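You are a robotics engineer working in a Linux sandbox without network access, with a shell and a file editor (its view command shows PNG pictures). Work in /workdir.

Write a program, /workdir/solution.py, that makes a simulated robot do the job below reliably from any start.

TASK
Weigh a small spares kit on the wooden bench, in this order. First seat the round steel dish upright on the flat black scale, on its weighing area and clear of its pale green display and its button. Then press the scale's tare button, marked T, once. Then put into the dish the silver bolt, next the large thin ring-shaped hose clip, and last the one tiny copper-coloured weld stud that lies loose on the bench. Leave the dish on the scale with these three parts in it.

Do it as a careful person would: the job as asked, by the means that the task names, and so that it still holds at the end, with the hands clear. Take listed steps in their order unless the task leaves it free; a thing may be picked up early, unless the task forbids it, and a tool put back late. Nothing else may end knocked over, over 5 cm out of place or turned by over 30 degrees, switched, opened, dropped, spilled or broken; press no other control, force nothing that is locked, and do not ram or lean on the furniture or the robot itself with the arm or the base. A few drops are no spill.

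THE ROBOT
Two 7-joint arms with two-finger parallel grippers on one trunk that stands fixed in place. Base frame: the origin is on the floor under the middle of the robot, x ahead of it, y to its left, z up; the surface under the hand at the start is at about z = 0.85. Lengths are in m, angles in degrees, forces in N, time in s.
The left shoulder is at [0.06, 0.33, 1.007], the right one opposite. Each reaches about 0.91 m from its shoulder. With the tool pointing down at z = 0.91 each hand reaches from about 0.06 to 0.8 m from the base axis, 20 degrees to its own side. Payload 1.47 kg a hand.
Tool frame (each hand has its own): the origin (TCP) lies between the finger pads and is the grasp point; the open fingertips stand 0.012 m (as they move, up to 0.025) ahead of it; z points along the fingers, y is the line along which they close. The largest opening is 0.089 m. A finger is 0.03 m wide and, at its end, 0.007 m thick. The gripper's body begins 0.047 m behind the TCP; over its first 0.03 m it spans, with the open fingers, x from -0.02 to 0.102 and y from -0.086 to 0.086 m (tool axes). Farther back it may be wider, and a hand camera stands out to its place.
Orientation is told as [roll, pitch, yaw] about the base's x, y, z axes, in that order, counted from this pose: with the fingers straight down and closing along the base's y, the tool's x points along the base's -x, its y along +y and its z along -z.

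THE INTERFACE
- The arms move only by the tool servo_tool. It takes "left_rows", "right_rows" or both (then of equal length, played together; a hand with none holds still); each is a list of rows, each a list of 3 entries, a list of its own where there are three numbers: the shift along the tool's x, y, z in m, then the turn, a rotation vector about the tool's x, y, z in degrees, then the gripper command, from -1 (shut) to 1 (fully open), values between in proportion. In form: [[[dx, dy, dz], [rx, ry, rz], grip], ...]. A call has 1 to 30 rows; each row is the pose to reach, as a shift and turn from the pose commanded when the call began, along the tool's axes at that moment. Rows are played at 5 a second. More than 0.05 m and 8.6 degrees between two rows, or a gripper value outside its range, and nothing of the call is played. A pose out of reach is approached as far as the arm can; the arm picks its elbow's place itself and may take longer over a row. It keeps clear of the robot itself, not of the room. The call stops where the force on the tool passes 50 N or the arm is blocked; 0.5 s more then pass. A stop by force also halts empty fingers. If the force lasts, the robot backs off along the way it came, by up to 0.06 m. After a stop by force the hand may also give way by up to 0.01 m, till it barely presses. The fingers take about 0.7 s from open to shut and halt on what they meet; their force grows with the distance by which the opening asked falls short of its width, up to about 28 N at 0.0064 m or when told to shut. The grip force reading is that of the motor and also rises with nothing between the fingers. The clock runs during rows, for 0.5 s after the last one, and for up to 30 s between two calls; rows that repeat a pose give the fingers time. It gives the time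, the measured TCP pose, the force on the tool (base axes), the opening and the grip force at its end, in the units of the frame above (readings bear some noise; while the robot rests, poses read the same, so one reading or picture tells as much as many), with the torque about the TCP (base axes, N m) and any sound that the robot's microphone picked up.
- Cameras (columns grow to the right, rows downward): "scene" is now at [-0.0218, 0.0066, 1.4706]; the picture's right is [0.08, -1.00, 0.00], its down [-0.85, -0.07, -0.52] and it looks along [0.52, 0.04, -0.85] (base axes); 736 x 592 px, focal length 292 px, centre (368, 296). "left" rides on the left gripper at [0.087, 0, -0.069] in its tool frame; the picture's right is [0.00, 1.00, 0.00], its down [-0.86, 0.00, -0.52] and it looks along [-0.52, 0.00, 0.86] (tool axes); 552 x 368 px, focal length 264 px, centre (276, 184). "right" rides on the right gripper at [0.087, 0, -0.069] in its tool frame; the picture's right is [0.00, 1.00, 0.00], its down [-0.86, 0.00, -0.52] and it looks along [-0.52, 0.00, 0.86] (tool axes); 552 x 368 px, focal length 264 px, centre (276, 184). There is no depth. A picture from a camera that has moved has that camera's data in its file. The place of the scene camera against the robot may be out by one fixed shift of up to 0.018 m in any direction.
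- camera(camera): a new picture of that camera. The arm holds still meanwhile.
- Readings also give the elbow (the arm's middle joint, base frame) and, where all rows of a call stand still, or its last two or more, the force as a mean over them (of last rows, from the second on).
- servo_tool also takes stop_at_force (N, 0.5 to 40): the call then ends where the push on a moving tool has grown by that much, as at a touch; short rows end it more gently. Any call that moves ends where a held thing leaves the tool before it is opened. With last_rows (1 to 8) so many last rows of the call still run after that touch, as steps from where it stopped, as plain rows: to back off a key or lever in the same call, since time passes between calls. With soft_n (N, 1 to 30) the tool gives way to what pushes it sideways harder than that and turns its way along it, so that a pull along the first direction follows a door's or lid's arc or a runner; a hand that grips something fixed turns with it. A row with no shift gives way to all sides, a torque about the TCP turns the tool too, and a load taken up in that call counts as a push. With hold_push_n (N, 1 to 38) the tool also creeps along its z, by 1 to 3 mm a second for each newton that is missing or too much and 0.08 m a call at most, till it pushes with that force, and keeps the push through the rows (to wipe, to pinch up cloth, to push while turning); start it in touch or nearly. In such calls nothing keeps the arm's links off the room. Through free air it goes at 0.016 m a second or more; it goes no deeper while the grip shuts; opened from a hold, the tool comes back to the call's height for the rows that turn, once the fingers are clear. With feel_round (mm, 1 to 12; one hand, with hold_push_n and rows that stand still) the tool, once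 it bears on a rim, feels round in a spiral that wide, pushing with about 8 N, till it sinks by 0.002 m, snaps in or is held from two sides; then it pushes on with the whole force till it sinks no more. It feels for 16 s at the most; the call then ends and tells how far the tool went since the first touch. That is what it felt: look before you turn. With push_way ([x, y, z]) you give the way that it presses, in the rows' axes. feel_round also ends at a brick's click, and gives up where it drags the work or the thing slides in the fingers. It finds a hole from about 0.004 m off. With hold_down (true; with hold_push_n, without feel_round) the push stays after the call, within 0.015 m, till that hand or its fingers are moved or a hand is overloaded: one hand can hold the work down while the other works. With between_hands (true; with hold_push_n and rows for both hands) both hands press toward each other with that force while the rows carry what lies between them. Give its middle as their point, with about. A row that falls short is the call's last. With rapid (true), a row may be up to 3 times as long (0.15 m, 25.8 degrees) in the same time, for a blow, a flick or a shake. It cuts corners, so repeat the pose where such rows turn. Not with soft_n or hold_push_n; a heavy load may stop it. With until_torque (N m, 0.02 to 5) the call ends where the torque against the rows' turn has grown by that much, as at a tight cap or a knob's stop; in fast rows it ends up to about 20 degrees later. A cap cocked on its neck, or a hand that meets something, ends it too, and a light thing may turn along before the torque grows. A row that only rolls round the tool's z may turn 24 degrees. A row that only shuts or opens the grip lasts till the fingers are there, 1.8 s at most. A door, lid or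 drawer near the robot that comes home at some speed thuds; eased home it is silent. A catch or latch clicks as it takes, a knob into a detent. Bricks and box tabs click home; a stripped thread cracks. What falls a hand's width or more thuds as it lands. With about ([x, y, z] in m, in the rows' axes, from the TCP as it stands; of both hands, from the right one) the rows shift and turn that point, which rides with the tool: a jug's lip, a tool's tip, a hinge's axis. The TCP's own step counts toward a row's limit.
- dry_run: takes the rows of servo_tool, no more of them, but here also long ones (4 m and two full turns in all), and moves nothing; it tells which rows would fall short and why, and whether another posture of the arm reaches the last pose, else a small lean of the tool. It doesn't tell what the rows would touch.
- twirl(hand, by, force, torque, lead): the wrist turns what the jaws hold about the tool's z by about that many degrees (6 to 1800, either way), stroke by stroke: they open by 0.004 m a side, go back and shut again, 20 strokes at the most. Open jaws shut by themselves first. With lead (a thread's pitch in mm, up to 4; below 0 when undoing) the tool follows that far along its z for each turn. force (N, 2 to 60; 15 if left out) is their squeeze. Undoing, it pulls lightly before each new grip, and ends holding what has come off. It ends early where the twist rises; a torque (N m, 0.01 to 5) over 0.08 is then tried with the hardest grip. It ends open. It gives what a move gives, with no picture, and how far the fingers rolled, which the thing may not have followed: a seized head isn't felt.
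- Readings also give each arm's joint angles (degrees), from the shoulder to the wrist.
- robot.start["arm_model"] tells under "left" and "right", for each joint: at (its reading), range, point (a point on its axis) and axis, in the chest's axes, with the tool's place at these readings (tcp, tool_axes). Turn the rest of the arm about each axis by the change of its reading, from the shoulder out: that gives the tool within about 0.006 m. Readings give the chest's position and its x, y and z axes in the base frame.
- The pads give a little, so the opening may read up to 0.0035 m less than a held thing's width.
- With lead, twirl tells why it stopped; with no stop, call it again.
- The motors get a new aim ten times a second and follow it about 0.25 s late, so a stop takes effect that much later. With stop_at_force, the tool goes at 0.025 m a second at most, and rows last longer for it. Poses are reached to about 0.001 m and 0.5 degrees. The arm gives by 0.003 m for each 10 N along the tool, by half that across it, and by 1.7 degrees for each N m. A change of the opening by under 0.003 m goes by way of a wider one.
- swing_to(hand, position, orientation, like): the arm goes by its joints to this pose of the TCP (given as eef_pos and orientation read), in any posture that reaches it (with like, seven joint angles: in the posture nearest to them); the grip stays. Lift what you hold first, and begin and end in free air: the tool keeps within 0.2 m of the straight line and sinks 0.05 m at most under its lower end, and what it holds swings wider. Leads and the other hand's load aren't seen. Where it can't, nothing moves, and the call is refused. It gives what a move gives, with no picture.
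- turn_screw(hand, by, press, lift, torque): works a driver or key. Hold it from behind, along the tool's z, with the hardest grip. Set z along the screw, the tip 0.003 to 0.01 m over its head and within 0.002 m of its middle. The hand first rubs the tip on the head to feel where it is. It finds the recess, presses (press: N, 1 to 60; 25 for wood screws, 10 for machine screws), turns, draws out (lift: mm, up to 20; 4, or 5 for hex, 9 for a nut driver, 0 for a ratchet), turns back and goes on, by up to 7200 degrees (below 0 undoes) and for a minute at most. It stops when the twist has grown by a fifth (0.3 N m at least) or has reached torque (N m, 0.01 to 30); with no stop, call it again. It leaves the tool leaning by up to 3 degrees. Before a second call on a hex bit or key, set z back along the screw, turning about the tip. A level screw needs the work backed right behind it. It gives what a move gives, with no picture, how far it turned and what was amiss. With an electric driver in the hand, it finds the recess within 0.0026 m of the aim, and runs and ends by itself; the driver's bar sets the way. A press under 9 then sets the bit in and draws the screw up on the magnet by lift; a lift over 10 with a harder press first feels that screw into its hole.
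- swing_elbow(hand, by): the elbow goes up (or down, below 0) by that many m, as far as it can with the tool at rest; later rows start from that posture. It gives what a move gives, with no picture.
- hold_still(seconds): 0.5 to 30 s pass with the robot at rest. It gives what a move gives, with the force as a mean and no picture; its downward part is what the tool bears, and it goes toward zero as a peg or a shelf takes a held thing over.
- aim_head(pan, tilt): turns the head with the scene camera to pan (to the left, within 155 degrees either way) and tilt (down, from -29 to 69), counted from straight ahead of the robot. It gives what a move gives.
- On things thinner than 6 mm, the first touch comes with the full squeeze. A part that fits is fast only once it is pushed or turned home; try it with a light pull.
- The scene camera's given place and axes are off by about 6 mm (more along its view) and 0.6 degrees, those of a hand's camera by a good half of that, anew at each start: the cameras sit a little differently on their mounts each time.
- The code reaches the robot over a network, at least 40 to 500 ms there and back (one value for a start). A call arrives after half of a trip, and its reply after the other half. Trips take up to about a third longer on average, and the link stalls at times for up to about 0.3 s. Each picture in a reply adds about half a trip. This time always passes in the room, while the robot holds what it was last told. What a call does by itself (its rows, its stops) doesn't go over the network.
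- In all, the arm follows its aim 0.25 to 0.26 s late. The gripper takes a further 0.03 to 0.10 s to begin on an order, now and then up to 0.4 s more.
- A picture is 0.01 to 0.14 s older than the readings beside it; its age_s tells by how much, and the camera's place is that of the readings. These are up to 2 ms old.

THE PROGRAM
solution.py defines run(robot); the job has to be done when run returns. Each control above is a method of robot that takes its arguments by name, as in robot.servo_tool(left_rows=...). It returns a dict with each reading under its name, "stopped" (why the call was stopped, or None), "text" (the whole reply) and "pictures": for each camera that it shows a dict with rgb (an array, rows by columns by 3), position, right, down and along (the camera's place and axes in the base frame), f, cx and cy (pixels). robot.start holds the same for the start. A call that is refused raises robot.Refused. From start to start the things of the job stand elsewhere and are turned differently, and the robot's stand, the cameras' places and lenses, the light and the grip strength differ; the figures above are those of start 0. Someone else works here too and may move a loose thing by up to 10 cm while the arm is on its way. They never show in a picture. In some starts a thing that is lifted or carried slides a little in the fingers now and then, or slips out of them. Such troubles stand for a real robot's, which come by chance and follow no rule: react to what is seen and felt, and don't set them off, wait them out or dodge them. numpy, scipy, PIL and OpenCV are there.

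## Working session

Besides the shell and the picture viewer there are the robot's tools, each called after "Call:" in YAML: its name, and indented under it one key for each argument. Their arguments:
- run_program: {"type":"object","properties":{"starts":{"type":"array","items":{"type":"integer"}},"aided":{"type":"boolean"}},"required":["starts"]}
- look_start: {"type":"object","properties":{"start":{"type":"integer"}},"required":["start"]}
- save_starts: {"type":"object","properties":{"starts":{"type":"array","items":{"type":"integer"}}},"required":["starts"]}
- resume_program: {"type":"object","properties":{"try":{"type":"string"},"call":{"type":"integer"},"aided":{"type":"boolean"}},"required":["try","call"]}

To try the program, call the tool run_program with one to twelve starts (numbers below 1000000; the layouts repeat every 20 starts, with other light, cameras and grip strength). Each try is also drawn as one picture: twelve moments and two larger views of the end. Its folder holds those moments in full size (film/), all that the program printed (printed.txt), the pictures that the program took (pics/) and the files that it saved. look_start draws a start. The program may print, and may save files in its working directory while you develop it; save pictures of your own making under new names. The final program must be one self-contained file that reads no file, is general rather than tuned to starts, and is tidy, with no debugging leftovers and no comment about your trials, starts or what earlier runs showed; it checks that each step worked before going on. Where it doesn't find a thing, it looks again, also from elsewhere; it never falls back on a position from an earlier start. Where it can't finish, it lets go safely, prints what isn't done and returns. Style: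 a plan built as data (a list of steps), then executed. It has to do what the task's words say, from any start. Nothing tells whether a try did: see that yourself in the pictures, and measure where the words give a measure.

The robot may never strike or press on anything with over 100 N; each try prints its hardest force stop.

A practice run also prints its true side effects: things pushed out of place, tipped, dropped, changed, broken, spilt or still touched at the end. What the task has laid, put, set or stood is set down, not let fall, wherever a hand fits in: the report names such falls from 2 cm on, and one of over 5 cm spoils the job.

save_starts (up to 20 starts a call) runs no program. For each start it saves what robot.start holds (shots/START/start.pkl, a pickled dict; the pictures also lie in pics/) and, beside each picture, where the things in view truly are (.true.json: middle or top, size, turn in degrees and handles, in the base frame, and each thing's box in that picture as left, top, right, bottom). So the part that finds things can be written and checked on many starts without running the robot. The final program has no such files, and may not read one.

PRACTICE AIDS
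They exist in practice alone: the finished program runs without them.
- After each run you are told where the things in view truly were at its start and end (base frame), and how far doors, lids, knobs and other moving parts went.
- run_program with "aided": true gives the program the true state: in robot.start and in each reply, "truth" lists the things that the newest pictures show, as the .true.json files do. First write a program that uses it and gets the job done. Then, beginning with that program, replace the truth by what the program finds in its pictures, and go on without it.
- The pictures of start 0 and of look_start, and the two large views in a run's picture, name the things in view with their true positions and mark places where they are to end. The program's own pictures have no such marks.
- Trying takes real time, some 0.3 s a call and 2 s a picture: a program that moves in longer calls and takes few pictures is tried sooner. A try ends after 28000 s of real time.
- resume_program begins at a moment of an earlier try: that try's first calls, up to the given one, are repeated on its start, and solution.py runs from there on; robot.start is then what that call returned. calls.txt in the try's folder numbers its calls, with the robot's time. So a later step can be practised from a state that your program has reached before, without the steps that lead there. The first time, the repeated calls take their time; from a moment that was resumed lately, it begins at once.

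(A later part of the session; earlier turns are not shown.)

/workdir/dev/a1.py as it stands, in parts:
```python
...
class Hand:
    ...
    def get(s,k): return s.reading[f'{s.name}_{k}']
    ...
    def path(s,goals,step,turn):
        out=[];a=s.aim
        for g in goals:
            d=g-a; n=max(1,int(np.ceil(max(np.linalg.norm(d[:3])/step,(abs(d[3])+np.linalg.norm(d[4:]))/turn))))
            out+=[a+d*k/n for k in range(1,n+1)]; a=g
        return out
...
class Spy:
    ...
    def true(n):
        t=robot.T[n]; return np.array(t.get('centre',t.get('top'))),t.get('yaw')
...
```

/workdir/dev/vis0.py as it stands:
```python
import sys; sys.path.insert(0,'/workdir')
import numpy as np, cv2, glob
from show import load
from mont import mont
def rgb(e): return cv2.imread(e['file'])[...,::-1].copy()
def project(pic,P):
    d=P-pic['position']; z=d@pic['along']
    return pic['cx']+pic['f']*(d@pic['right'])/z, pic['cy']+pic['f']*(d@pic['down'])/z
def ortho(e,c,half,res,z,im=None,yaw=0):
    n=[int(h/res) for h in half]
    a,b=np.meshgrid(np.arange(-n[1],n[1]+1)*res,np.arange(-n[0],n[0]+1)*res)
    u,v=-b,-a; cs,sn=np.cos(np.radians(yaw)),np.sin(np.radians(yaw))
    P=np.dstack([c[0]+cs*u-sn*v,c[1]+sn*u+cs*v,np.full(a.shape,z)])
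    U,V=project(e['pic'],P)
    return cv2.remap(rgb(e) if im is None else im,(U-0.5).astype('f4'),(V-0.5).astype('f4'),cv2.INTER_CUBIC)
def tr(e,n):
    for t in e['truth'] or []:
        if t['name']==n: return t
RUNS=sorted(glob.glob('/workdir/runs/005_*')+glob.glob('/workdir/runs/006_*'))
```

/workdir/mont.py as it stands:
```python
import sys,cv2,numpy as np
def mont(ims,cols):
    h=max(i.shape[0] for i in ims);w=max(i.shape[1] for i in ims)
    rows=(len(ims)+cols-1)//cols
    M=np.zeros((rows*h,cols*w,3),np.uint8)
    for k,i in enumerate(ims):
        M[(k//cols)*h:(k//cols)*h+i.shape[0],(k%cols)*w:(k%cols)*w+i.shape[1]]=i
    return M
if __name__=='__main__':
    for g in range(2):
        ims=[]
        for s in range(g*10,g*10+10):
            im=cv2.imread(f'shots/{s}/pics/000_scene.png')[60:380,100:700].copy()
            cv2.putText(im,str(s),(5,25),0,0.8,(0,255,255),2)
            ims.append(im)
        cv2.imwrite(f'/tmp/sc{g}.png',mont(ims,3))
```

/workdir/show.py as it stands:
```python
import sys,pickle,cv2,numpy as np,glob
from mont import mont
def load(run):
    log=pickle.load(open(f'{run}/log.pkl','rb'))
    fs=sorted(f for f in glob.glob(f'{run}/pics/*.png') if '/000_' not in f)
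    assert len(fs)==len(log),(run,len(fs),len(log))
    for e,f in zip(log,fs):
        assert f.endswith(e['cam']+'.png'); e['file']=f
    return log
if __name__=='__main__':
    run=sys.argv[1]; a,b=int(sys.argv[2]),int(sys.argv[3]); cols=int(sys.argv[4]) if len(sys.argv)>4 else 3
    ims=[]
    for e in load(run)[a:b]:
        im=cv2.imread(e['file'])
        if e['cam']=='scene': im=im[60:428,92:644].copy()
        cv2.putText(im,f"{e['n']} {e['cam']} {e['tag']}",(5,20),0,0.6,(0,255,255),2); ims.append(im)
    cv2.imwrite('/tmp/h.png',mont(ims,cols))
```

View /tmp/h.png

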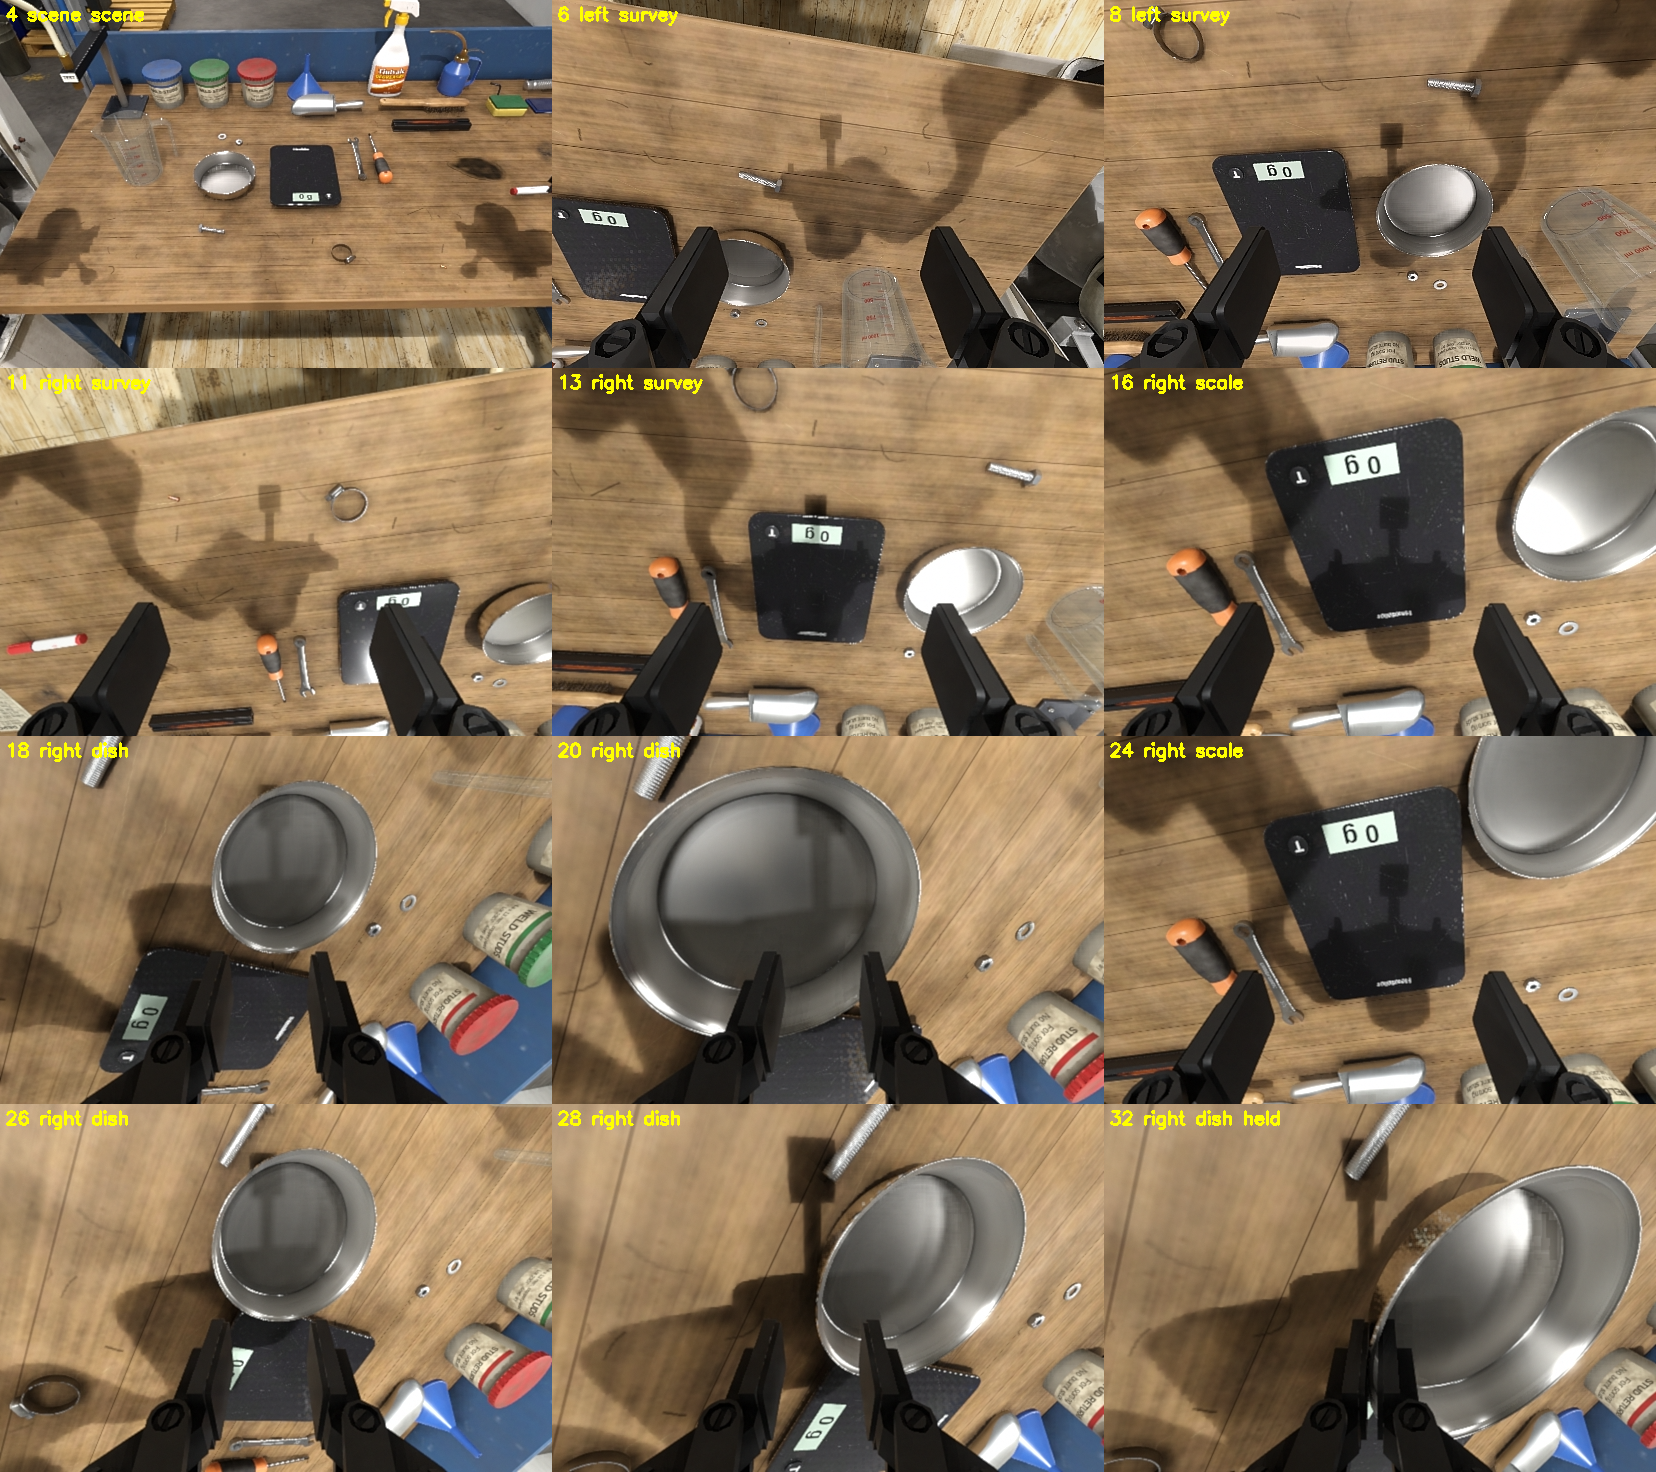

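```bash
cd /workdir && python3 show.py runs/006_start3 13 37 4; python3 - <<'E'
import cv2
im=cv2.imread('/tmp/h.png'); cv2.imwrite('/tmp/h.png',cv2.resize(im,None,fx=0.8,fy=0.8,interpolation=cv2.INTER_AREA))
E
```

```text
(no output)
```

View /tmp/h.png

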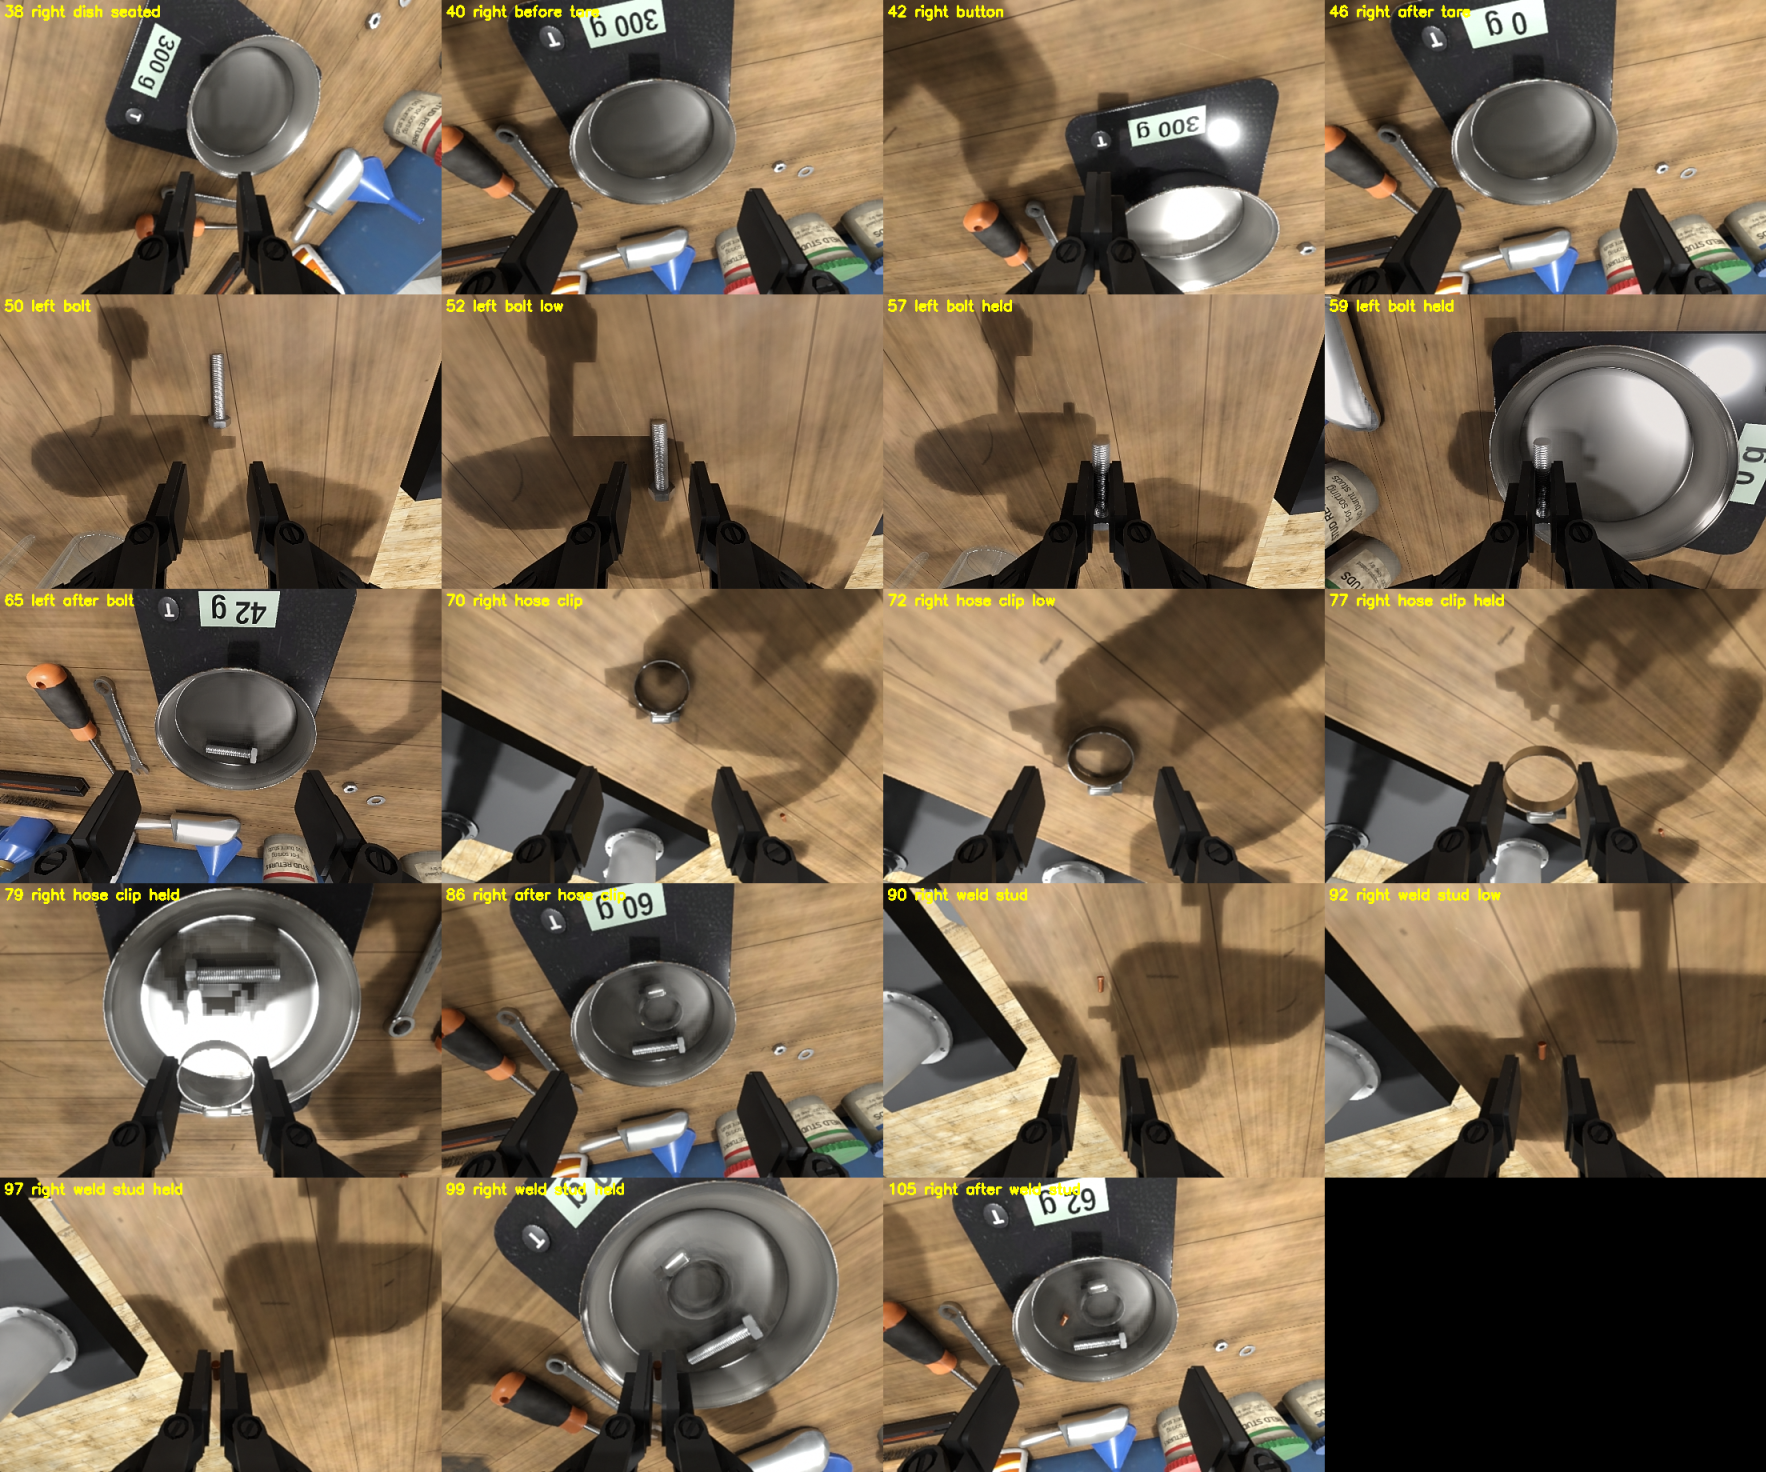

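```bash
cd /workdir && cat > /tmp/d1.py <<'E'
import sys; sys.path.insert(0,'/workdir/dev')
from vis0 import *
ims=[]
for r in RUNS:
    L=load(r); row=[]
    for tag in ['scale','dish seated','button','after tare','after bolt','after hose clip','after weld stud']:
        es=[e for e in L if e['tag']==tag]
        if not es: row.append(np.zeros((121,221,3),np.uint8)); continue
        e=es[0]; c=np.array(e['known']['parts scale']['centre'])+[-0.086,0,0]
        row.append(ortho(e,c,(0.024,0.044),0.0004,0.868)[...,::-1])
    ims+=row
cv2.imwrite('/tmp/h.png',mont(ims,7))
E
python3 /tmp/d1.py
python3 - <<'E'
import json,glob,numpy as np
for s in range(20):
    T={}
    for f in glob.glob(f'/workdir/shots/{s}/pics/*.true.json'):
        d=json.load(open(f)); d=d if isinstance(d,list) else d.get('things',d)
        for t in d: T[t['name']]=t
    sc=np.array(T['parts scale']['centre'][:2]) if 'parts scale' in T else None
    print(s,sc,{n[:9]:(np.array(T[n]['centre'][:2])-sc).round(2).tolist() for n in ['steel parts dish','sample jug','bolt','hose clip','weld stud'] if n in T})
E
```

```text
0 [ 0.527 -0.04 ] {'steel par': [-0.02, 0.22], 'sample ju': [0.03, 0.4], 'bolt': [-0.17, 0.27], 'hose clip': [-0.17, -0.14], 'weld stud': [-0.1, -0.15]}
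1 [ 0.583 -0.09 ] {'steel par': [-0.02, 0.22], 'sample ju': [0.03, 0.4], 'bolt': [-0.26, 0.18], 'hose clip': [-0.15, 0.1]}
2 [0.7   0.023] {'steel par': [-0.02, 0.22], 'sample ju': [0.03, 0.4], 'bolt': [-0.27, 0.3], 'hose clip': [-0.29, 0.12]}
3 [ 0.65  -0.069] {'steel par': [-0.02, 0.19], 'bolt': [-0.17, 0.22], 'hose clip': [-0.24, -0.07], 'weld stud': [-0.28, -0.27]}
4 [ 0.599 -0.09 ] {'steel par': [-0.02, 0.22], 'sample ju': [0.03, 0.4], 'bolt': [-0.15, 0.27], 'hose clip': [-0.25, 0.09], 'weld stud': [-0.13, 0.03]}
5 [ 0.583 -0.14 ] {'steel par': [-0.06, 0.19], 'sample ju': [0.03, 0.4], 'bolt': [-0.17, 0.01], 'hose clip': [-0.19, -0.09]}
6 [ 0.7   -0.092] {'steel par': [-0.16, 0.33], 'bolt': [-0.21, 0.01], 'hose clip': [-0.12, 0.14], 'weld stud': [-0.12, -0.24]}
7 [ 0.7   -0.048] {'steel par': [-0.07, 0.19], 'bolt': [-0.32, 0.31], 'hose clip': [-0.06, -0.15], 'weld stud': [-0.21, -0.01]}
8 [ 0.607 -0.09 ] {'steel par': [-0.02, 0.22], 'sample ju': [0.03, 0.4], 'bolt': [-0.14, 0.28], 'hose clip': [-0.22, 0.21], 'weld stud': [-0.14, 0.14]}
9 [ 0.605 -0.04 ] {'steel par': [0.02, 0.19], 'sample ju': [0.03, 0.4], 'bolt': [-0.24, 0.14], 'hose clip': [-0.13, -0.17], 'weld stud': [-0.15, 0.12]}
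10 [ 0.529 -0.09 ] {'steel par': [0.04, 0.18], 'sample ju': [0.03, 0.4], 'bolt': [-0.1, 0.32], 'hose clip': [-0.2, -0.08], 'weld stud': [-0.15, 0.12]}
11 [ 0.6   -0.001] {'steel par': [-0.04, 0.19], 'sample ju': [0.03, 0.4], 'bolt': [-0.29, 0.33], 'hose clip': [-0.26, -0.04], 'weld stud': [-0.16, -0.14]}
12 [0.65  0.018] {'steel par': [-0.02, 0.18], 'bolt': [-0.32, 0.16], 'hose clip': [-0.26, -0.06], 'weld stud': [-0.26, 0.11]}
13 [ 0.494 -0.14 ] {'steel par': [0.01, 0.2], 'sample ju': [0.03, 0.4], 'bolt': [-0.19, 0.17], 'hose clip': [-0.19, -0.05], 'weld stud': [-0.2, -0.3]}
14 [ 0.522 -0.04 ] {'steel par': [-0.02, 0.22], 'sample ju': [0.03, 0.4], 'bolt': [-0.18, 0.24], 'hose clip': [-0.18, 0.13], 'weld stud': [-0.14, -0.01]}
15 [ 0.65  -0.137] {'steel par': [-0.02, 0.19], 'sample ju': [0.03, 0.4], 'bolt': [-0.32, 0.31], 'hose clip': [-0.3, -0.01], 'weld stud': [-0.26, -0.22]}
16 [ 0.62 -0.09] {'steel par': [-0.02, 0.22], 'sample ju': [0.03, 0.4], 'bolt': [-0.19, 0.16], 'hose clip': [-0.25, 0.13], 'weld stud': [-0.3, -0.25]}
17 [ 0.583 -0.04 ] {'steel par': [-0.08, 0.2], 'sample ju': [0.03, 0.4], 'bolt': [-0.24, 0.2], 'hose clip': [-0.2, -0.16], 'weld stud': [-0.23, -0.08]}
18 [ 0.584 -0.09 ] {'steel par': [-0.21, 0.26], 'sample ju': [0.03, 0.4], 'bolt': [-0.2, 0.12], 'hose clip': [-0.15, 0.01], 'weld stud': [-0.14, -0.07]}
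19 [ 0.583 -0.04 ] {'steel par': [0.03, 0.2], 'sample ju': [0.03, 0.4], 'bolt': [-0.18, 0.18], 'hose clip': [-0.22, -0.09], 'weld stud': [-0.24, -0.14]}
```

View /tmp/h.png

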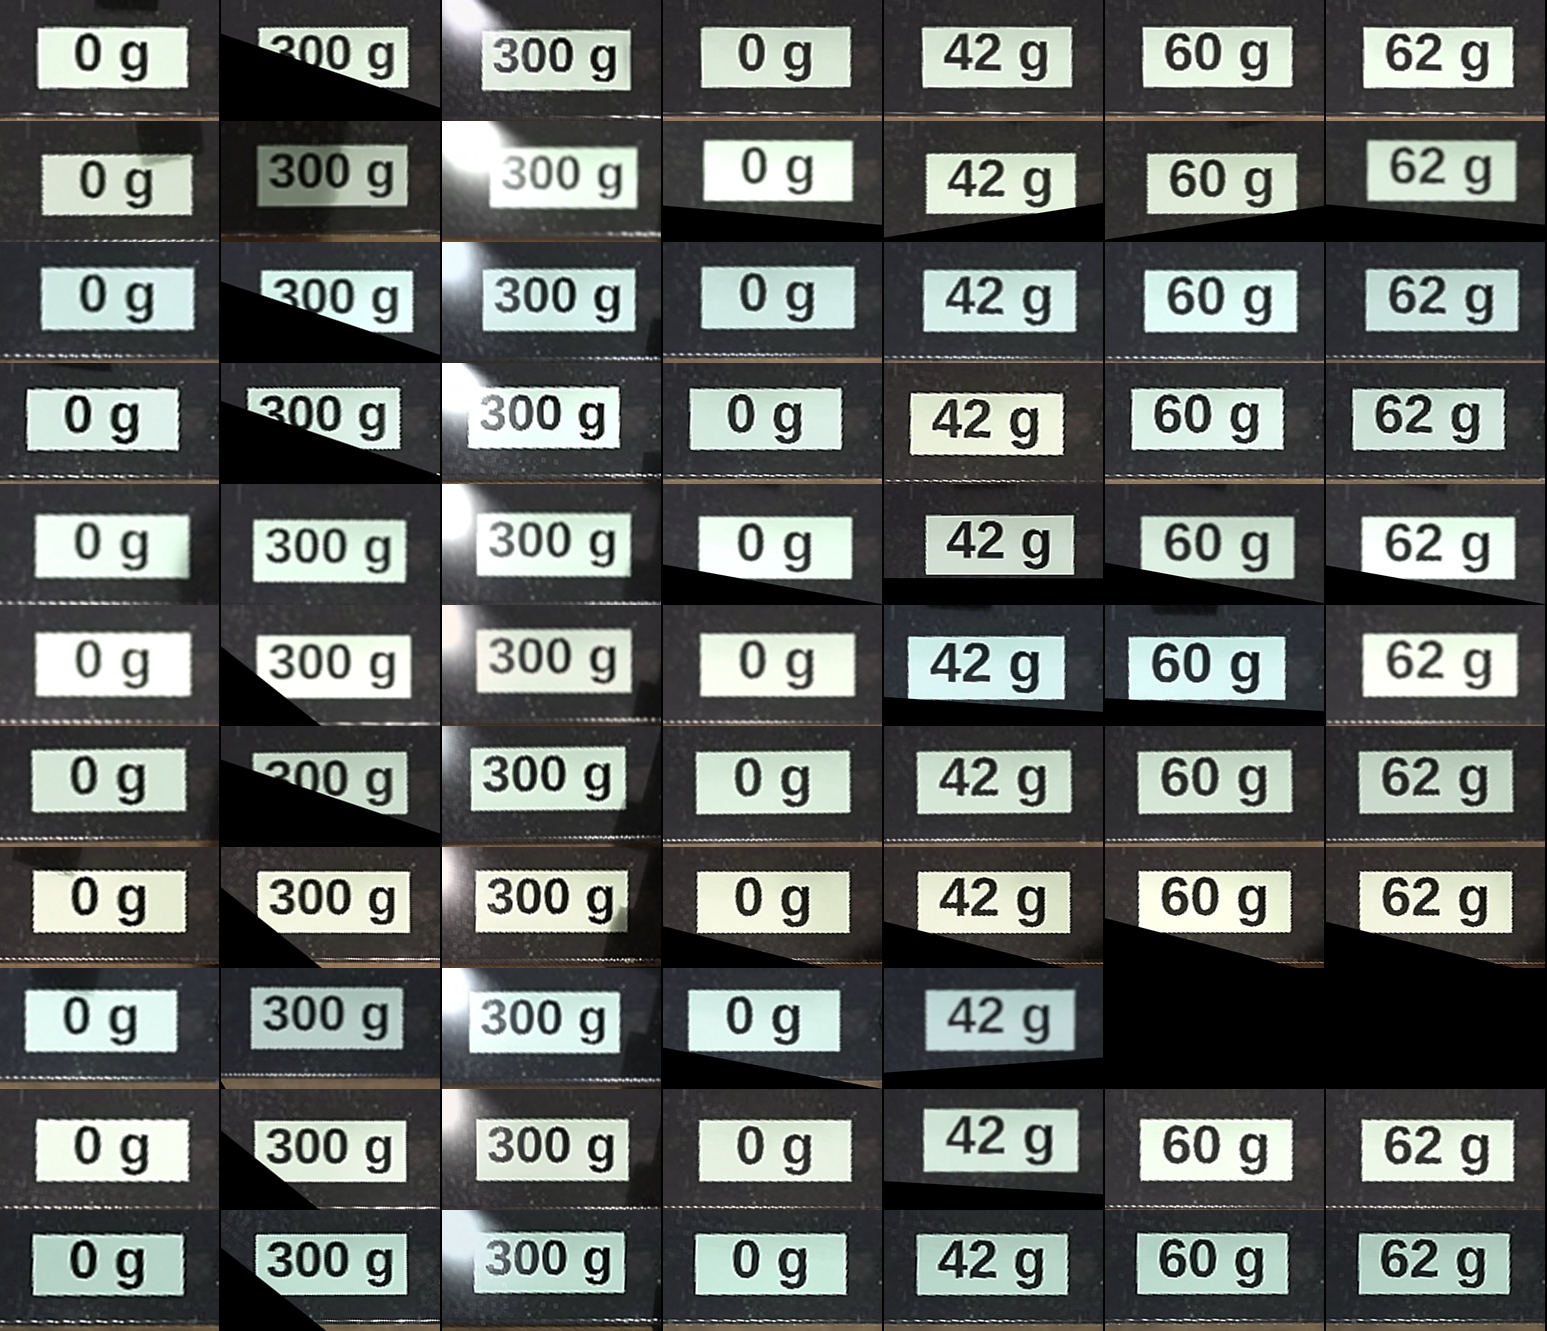

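```bash
cd /workdir && cut -c1-260 runs/006_start4/out.txt | grep -v "^{'name" | head -90; grep -h SHORT runs/006_*/out.txt | cut -c1-150 | head; fc-list | head -5; find / -name "*.ttf" 2>/dev/null | head
```

```text
dish right 230 0.547 0.487
at rim right t 32.1 [0.5329, 0.0741, 0.8946, -40.1187, 13.5825, 16.2778] F [-0.2, -0.3, -0.1] w 0.0356 gf 0.1 j [64, 23, -26, 109, 26, 31, -118]
shut right t 33.5 [0.5326, 0.0742, 0.8937, -40.0, 13.4985, 16.0869] F [-1.9, 0.3, 0.4] w 0.0037 gf 25.8 j [64, 23, -26, 109, 26, 32, -118]
lifted right t 35.5 [0.5325, 0.0738, 0.944, -40.1184, 13.3247, 15.9719] F [0.7, 0.4, -2.7] w 0.0037 gf 25.6 j [65, 19, -28, 106, 20, 38, -114]
carried right t 39.2 [0.5706, -0.1461, 0.9447, -40.0, 13.4985, 16.0869] F [0.2, 0.0, -2.8] w 0.0037 gf 25.5 j [48, 5, -32, 122, 23, 39, -140]
set right t 43.0 [0.57, -0.1455, 0.9118, -40.0, 13.5628, 16.1635] F [-0.9, -0.2, -1.3] w 0.0037 gf 25.5 j [53, 9, -36, 124, 30, 35, -145]
   TEXT 36 56.0 ['a touch in row 11; it went on from row 12', 'heard: click']
pressed right t 56.0 [0.5127, -0.1451, 0.9234, -12.8, 0.0, 0.0] F [-1.5, 0.0, 0.4] w 0.0 gf 22.7 j [54, 7, -33, 117, 5, 57, -149]
None click
bolt left [ 0.452  0.18   0.874 11.     0.     0.   ] [ 6.450e-01 -8.700e-02  9.060e-01  9.000e+01  9.770e+00 -6.967e+00] 0.435 0.682
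touch left t 71.2 [0.4514, 0.1803, 0.8748, 10.8001, -0.0795, -0.117] F [-0.6, -0.1, -0.9] w 0.0359 gf 0.1 j [37, -2, -16, 136, -1, 46, -148]
shut left t 73.6 [0.4516, 0.1804, 0.876, 10.8002, -0.0608, -0.2152] F [-0.6, -0.2, 0.9] w 0.0096 gf 27.8 j [37, -2, -16, 136, -1, 47, -148]
   TEXT 48 75.7 ['stopped in row 5 (left hand): the held thing left the tool; the commanded pose is now the measured one']
lifted left t 75.7 [0.4525, 0.1793, 0.9499, 10.8002, -0.0608, -0.2152] F [-1.0, 0.8, 0.5] w 0.0 gf 21.1 j [37, -8, -15, 129, -2, 59, -146]
LOST bolt
   SHORT right [ 0.0026  0.0012 -0.0034  0.0633 -0.3957  0.0584] [55.4, -32.2, -26.1, 123.2, -13.3, 86.7, -137.8]
bolt left [ 0.453  0.178  0.874 12.     0.     0.   ] [ 6.450e-01 -8.700e-02  9.060e-01  9.000e+01  9.770e+00 -6.967e+00] 0.437 0.682
touch left t 104.3 [0.454, 0.1753, 0.8745, 11.9, 0.0, 0.0] F [-0.3, -0.6, 0.9] w 0.0358 gf 0.1 j [40, -1, -18, 135, -1, 46, -146]
shut left t 106.6 [0.4538, 0.1753, 0.8756, 11.9, 0.0979, 0.0206] F [0.3, -0.4, 0.5] w 0.0098 gf 27.9 j [40, -2, -18, 135, -1, 47, -146]
lifted left t 108.4 [0.4531, 0.1789, 0.9497, 11.9, 0.0979, 0.0206] F [0.0, 0.2, -0.3] w 0.0098 gf 27.8 j [39, -8, -18, 129, -3, 59, -145]
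carried left t 112.6 [0.6462, -0.0869, 0.951, 90.007, 9.8514, -7.0336] F [-0.2, 0.6, -0.1] w 0.0079 gf 1.5 j [45, 45, -17, 59, 13, 65, -60]
   TEXT 74 114.0 ['stopped in row 1 (left hand): the held thing left the tool; the commanded pose is now the measured one']
set left t 114.0 [0.6461, -0.0871, 0.9496, 90.107, 9.8636, -7.0164] F [0.7, 1.0, 0.2] w 0.0 gf 22.9 j [45, 45, -17, 59, 13, 65, -60]
hose clip right [ 3.48e-01  4.00e-03  8.70e-01 -3.30e+01  0.00e+00  0.00e+00] [ 6.01e-01 -8.00e-02  9.06e-01 -1.80e+02  0.00e+00  0.00e+00] 0.455 0.613
touch right t 135.9 [0.3475, 0.0044, 0.8704, -33.1, 0.0546, 0.0838] F [0.3, 0.0, 1.2] w 0.064 gf 0.3 j [55, 2, -6, 132, 0, 46, -98]
shut right t 138.2 [0.3474, 0.0038, 0.8754, -33.1, 0.1092, 0.1675] F [0.0, 0.7, -0.2] w 0.0419 gf 28.3 j [55, 2, -6, 132, 0, 47, -98]
   TEXT 90 140.4 ['stopped in row 5 (right hand): the held thing left the tool; the commanded pose is now the measured one']
lifted right t 140.4 [0.3472, 0.0033, 0.9453, -33.1, 0.1092, 0.1675] F [-1.1, 0.3, 0.4] w 0.0 gf 15.3 j [54, -4, -5, 126, 0, 59, -97]
LOST hose clip
   SHORT right [-3.400e-03 -2.400e-03 -1.000e-04  2.642e-01  2.693e-01  4.664e-01] [57.7, -35.0, -27.1, 124.1, -15.0, 87.4, -136.3]
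   dry right right hand would fall short: row 7, 8 (row 7: joint 7 at its end (1 is at the shoulder); short by 0.026 m and 119.0 degrees; another posture of the arm reaches the last pose)
   SHORT right [ 0.0022  0.003   0.0033 -0.1    -0.3836 -0.3207] [37.7, -51.4, -28.8, 122.0, -23.1, 104.9, -117.2]
hose clip left [ 3.33e-01  6.00e-03  8.70e-01 -2.30e+01  0.00e+00  0.00e+00] [ 0.599 -0.078  0.906  0.     4.781 -3.625] 0.438 0.666
touch left t 175.0 [0.3334, 0.006, 0.8701, -23.1, 0.0785, 0.184] F [0.2, -0.3, 0.9] w 0.0642 gf 0.1 j [51, -1, -1, 135, 0, 46, -153]
shut left t 177.8 [0.3331, 0.0064, 0.875, -23.1, 0.0785, 0.184] F [-0.3, -0.1, -0.2] w 0.0418 gf 28.1 j [51, -1, -1, 135, 0, 47, -153]
lifted left t 179.6 [0.3331, 0.0068, 0.9459, -23.1, 0.0785, 0.184] F [0.1, -0.3, -0.2] w 0.0418 gf 28.1 j [51, -7, -1, 129, 0, 59, -153]
carried left t 183.2 [0.5989, -0.0788, 0.9479, 0.0473, 4.6065, -3.788] F [0.2, -0.6, 0.1] w 0.0418 gf 27.9 j [42, 39, -7, 67, 5, 69, -145]
set left t 187.5 [0.5984, -0.0783, 0.9087, -0.0487, 4.6001, -3.696] F [0.3, -0.7, 0.6] w 0.0418 gf 27.5 j [41, 40, -6, 72, 5, 63, -145]
weld stud right [ 4.64e-01 -5.70e-02  8.75e-01 -1.18e+02  0.00e+00  0.00e+00] [  0.612  -0.122   0.907 -39.324   0.      0.   ] 0.501 0.608
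touch right t 207.2 [0.4635, -0.0566, 0.8832, -117.8999, 0.0416, -0.1352] F [-1.1, -0.1, -1.2] w 0.0237 gf 0.0 j [37, 9, -2, 120, 0, 51, -28]
shut right t 209.5 [0.4637, -0.0571, 0.8835, -117.8999, 0.0416, -0.1352] F [0.3, -0.2, -0.4] w 0.0 gf 23.0 j [37, 9, -2, 120, 0, 51, -28]
lifted right t 211.3 [0.4641, -0.0567, 0.9501, -117.9, 0.0884, -0.0468] F [-0.6, 0.1, 0.1] w 0.0 gf 22.3 j [36, 4, -2, 115, 0, 61, -28]
LOST weld stud
   SHORT right [-0.0018 -0.0023 -0.0031 -0.2005  0.1025  0.3457] [33.3, -51.7, -28.0, 123.9, -21.9, 103.1, -120.0]
   SHORT left [ 0.004  -0.0003  0.0017  0.2348 -0.0998  0.0058] [44.8, 9.1, -15.2, 85.8, 2.4, 85.6, -153.7]
weld stud right [ 4.64e-01 -5.70e-02  8.75e-01 -1.18e+02  0.00e+00  0.00e+00] [  0.612  -0.122   0.907 -39.324   0.      0.   ] 0.501 0.608
touch right t 240.8 [0.4627, -0.0571, 0.8752, -118.0, -0.0883, 0.0469] F [-0.5, 0.4, 0.7] w 0.0238 gf 0.1 j [59, 11, -25, 121, 6, 50, -32]
shut right t 243.2 [0.4637, -0.0574, 0.8765, -118.0003, 0.2705, 0.0827] F [-0.3, -0.2, 0.3] w 0.0055 gf 26.9 j [59, 10, -26, 121, 6, 49, -32]
lifted right t 245.0 [0.4645, -0.0561, 0.9502, -118.0002, 0.2235, -0.0056] F [0.4, 0.9, -0.8] w 0.0055 gf 27.4 j [58, 5, -25, 115, 2, 61, -30]
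carried right t 248.1 [0.6126, -0.1218, 0.9503, -39.4998, 0.2044, 0.0907] F [0.2, 1.0, -0.2] w 0.0055 gf 26.9 j [37, 25, -21, 88, 9, 68, -126]
   TEXT 161 251.3 ['stopped in row 11 (right hand): the held thing left the tool; the commanded pose is now the measured one']
set right t 251.3 [0.6132, -0.1219, 0.9247, -39.5997, 0.2816, 0.0266] F [-0.8, 0.3, 0.8] w 0.0 gf 20.8 j [37, 26, -20, 90, 10, 65, -126]
   SHORT left [-0.0004 -0.0054 -0.0017  0.2348 -0.0998  0.0058] [-92.3, -60.7, 68.2, 81.6, 61.6, 113.1, 171.1]
   SHORT left [-0.0015  0.0047  0.0014 -0.3003  0.3697 -0.1825] [-99.6, -62.2, 33.1, 121.1, 32.1, 113.2, 160.9]
   SHORT right [ 0.0026  0.0012 -0.0034  0.0633 -0.3957  0.0584] [55.4, -32.2, -26.1, 123.2, -13.3, 86.7, -137.8]
   SHORT right [-3.400e-03 -2.400e-03 -1.000e-04  2.642e-01  2.693e-01  4.664e-01] [57.7, -35.0, -27.1, 124.1, -15.0, 87.4, -136.3]
   SHORT right [ 0.0022  0.003   0.0033 -0.1    -0.3836 -0.3207] [37.7, -51.4, -28.8, 122.0, -23.1, 104.9, -117.2]
   SHORT right [-0.0018 -0.0023 -0.0031 -0.2005  0.1025  0.3457] [33.3, -51.7, -28.0, 123.9, -21.9, 103.1, -120.0]
   SHORT left [ 0.004  -0.0003  0.0017  0.2348 -0.0998  0.0058] [44.8, 9.1, -15.2, 85.8, 2.4, 85.6, -153.7]
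   SHORT left [-0.0012  0.0022 -0.0032  0.1     0.1534 -0.1283] [23.0, -47.9, -23.8, 124.5, -17.6, 100.2, -126.7]
   SHORT right [-0.0006 -0.0031  0.0028  0.3184 -0.0748 -0.0675] [62.8, 24.7, -31.0, 86.5, 21.7, 53.0, -114.2]
```

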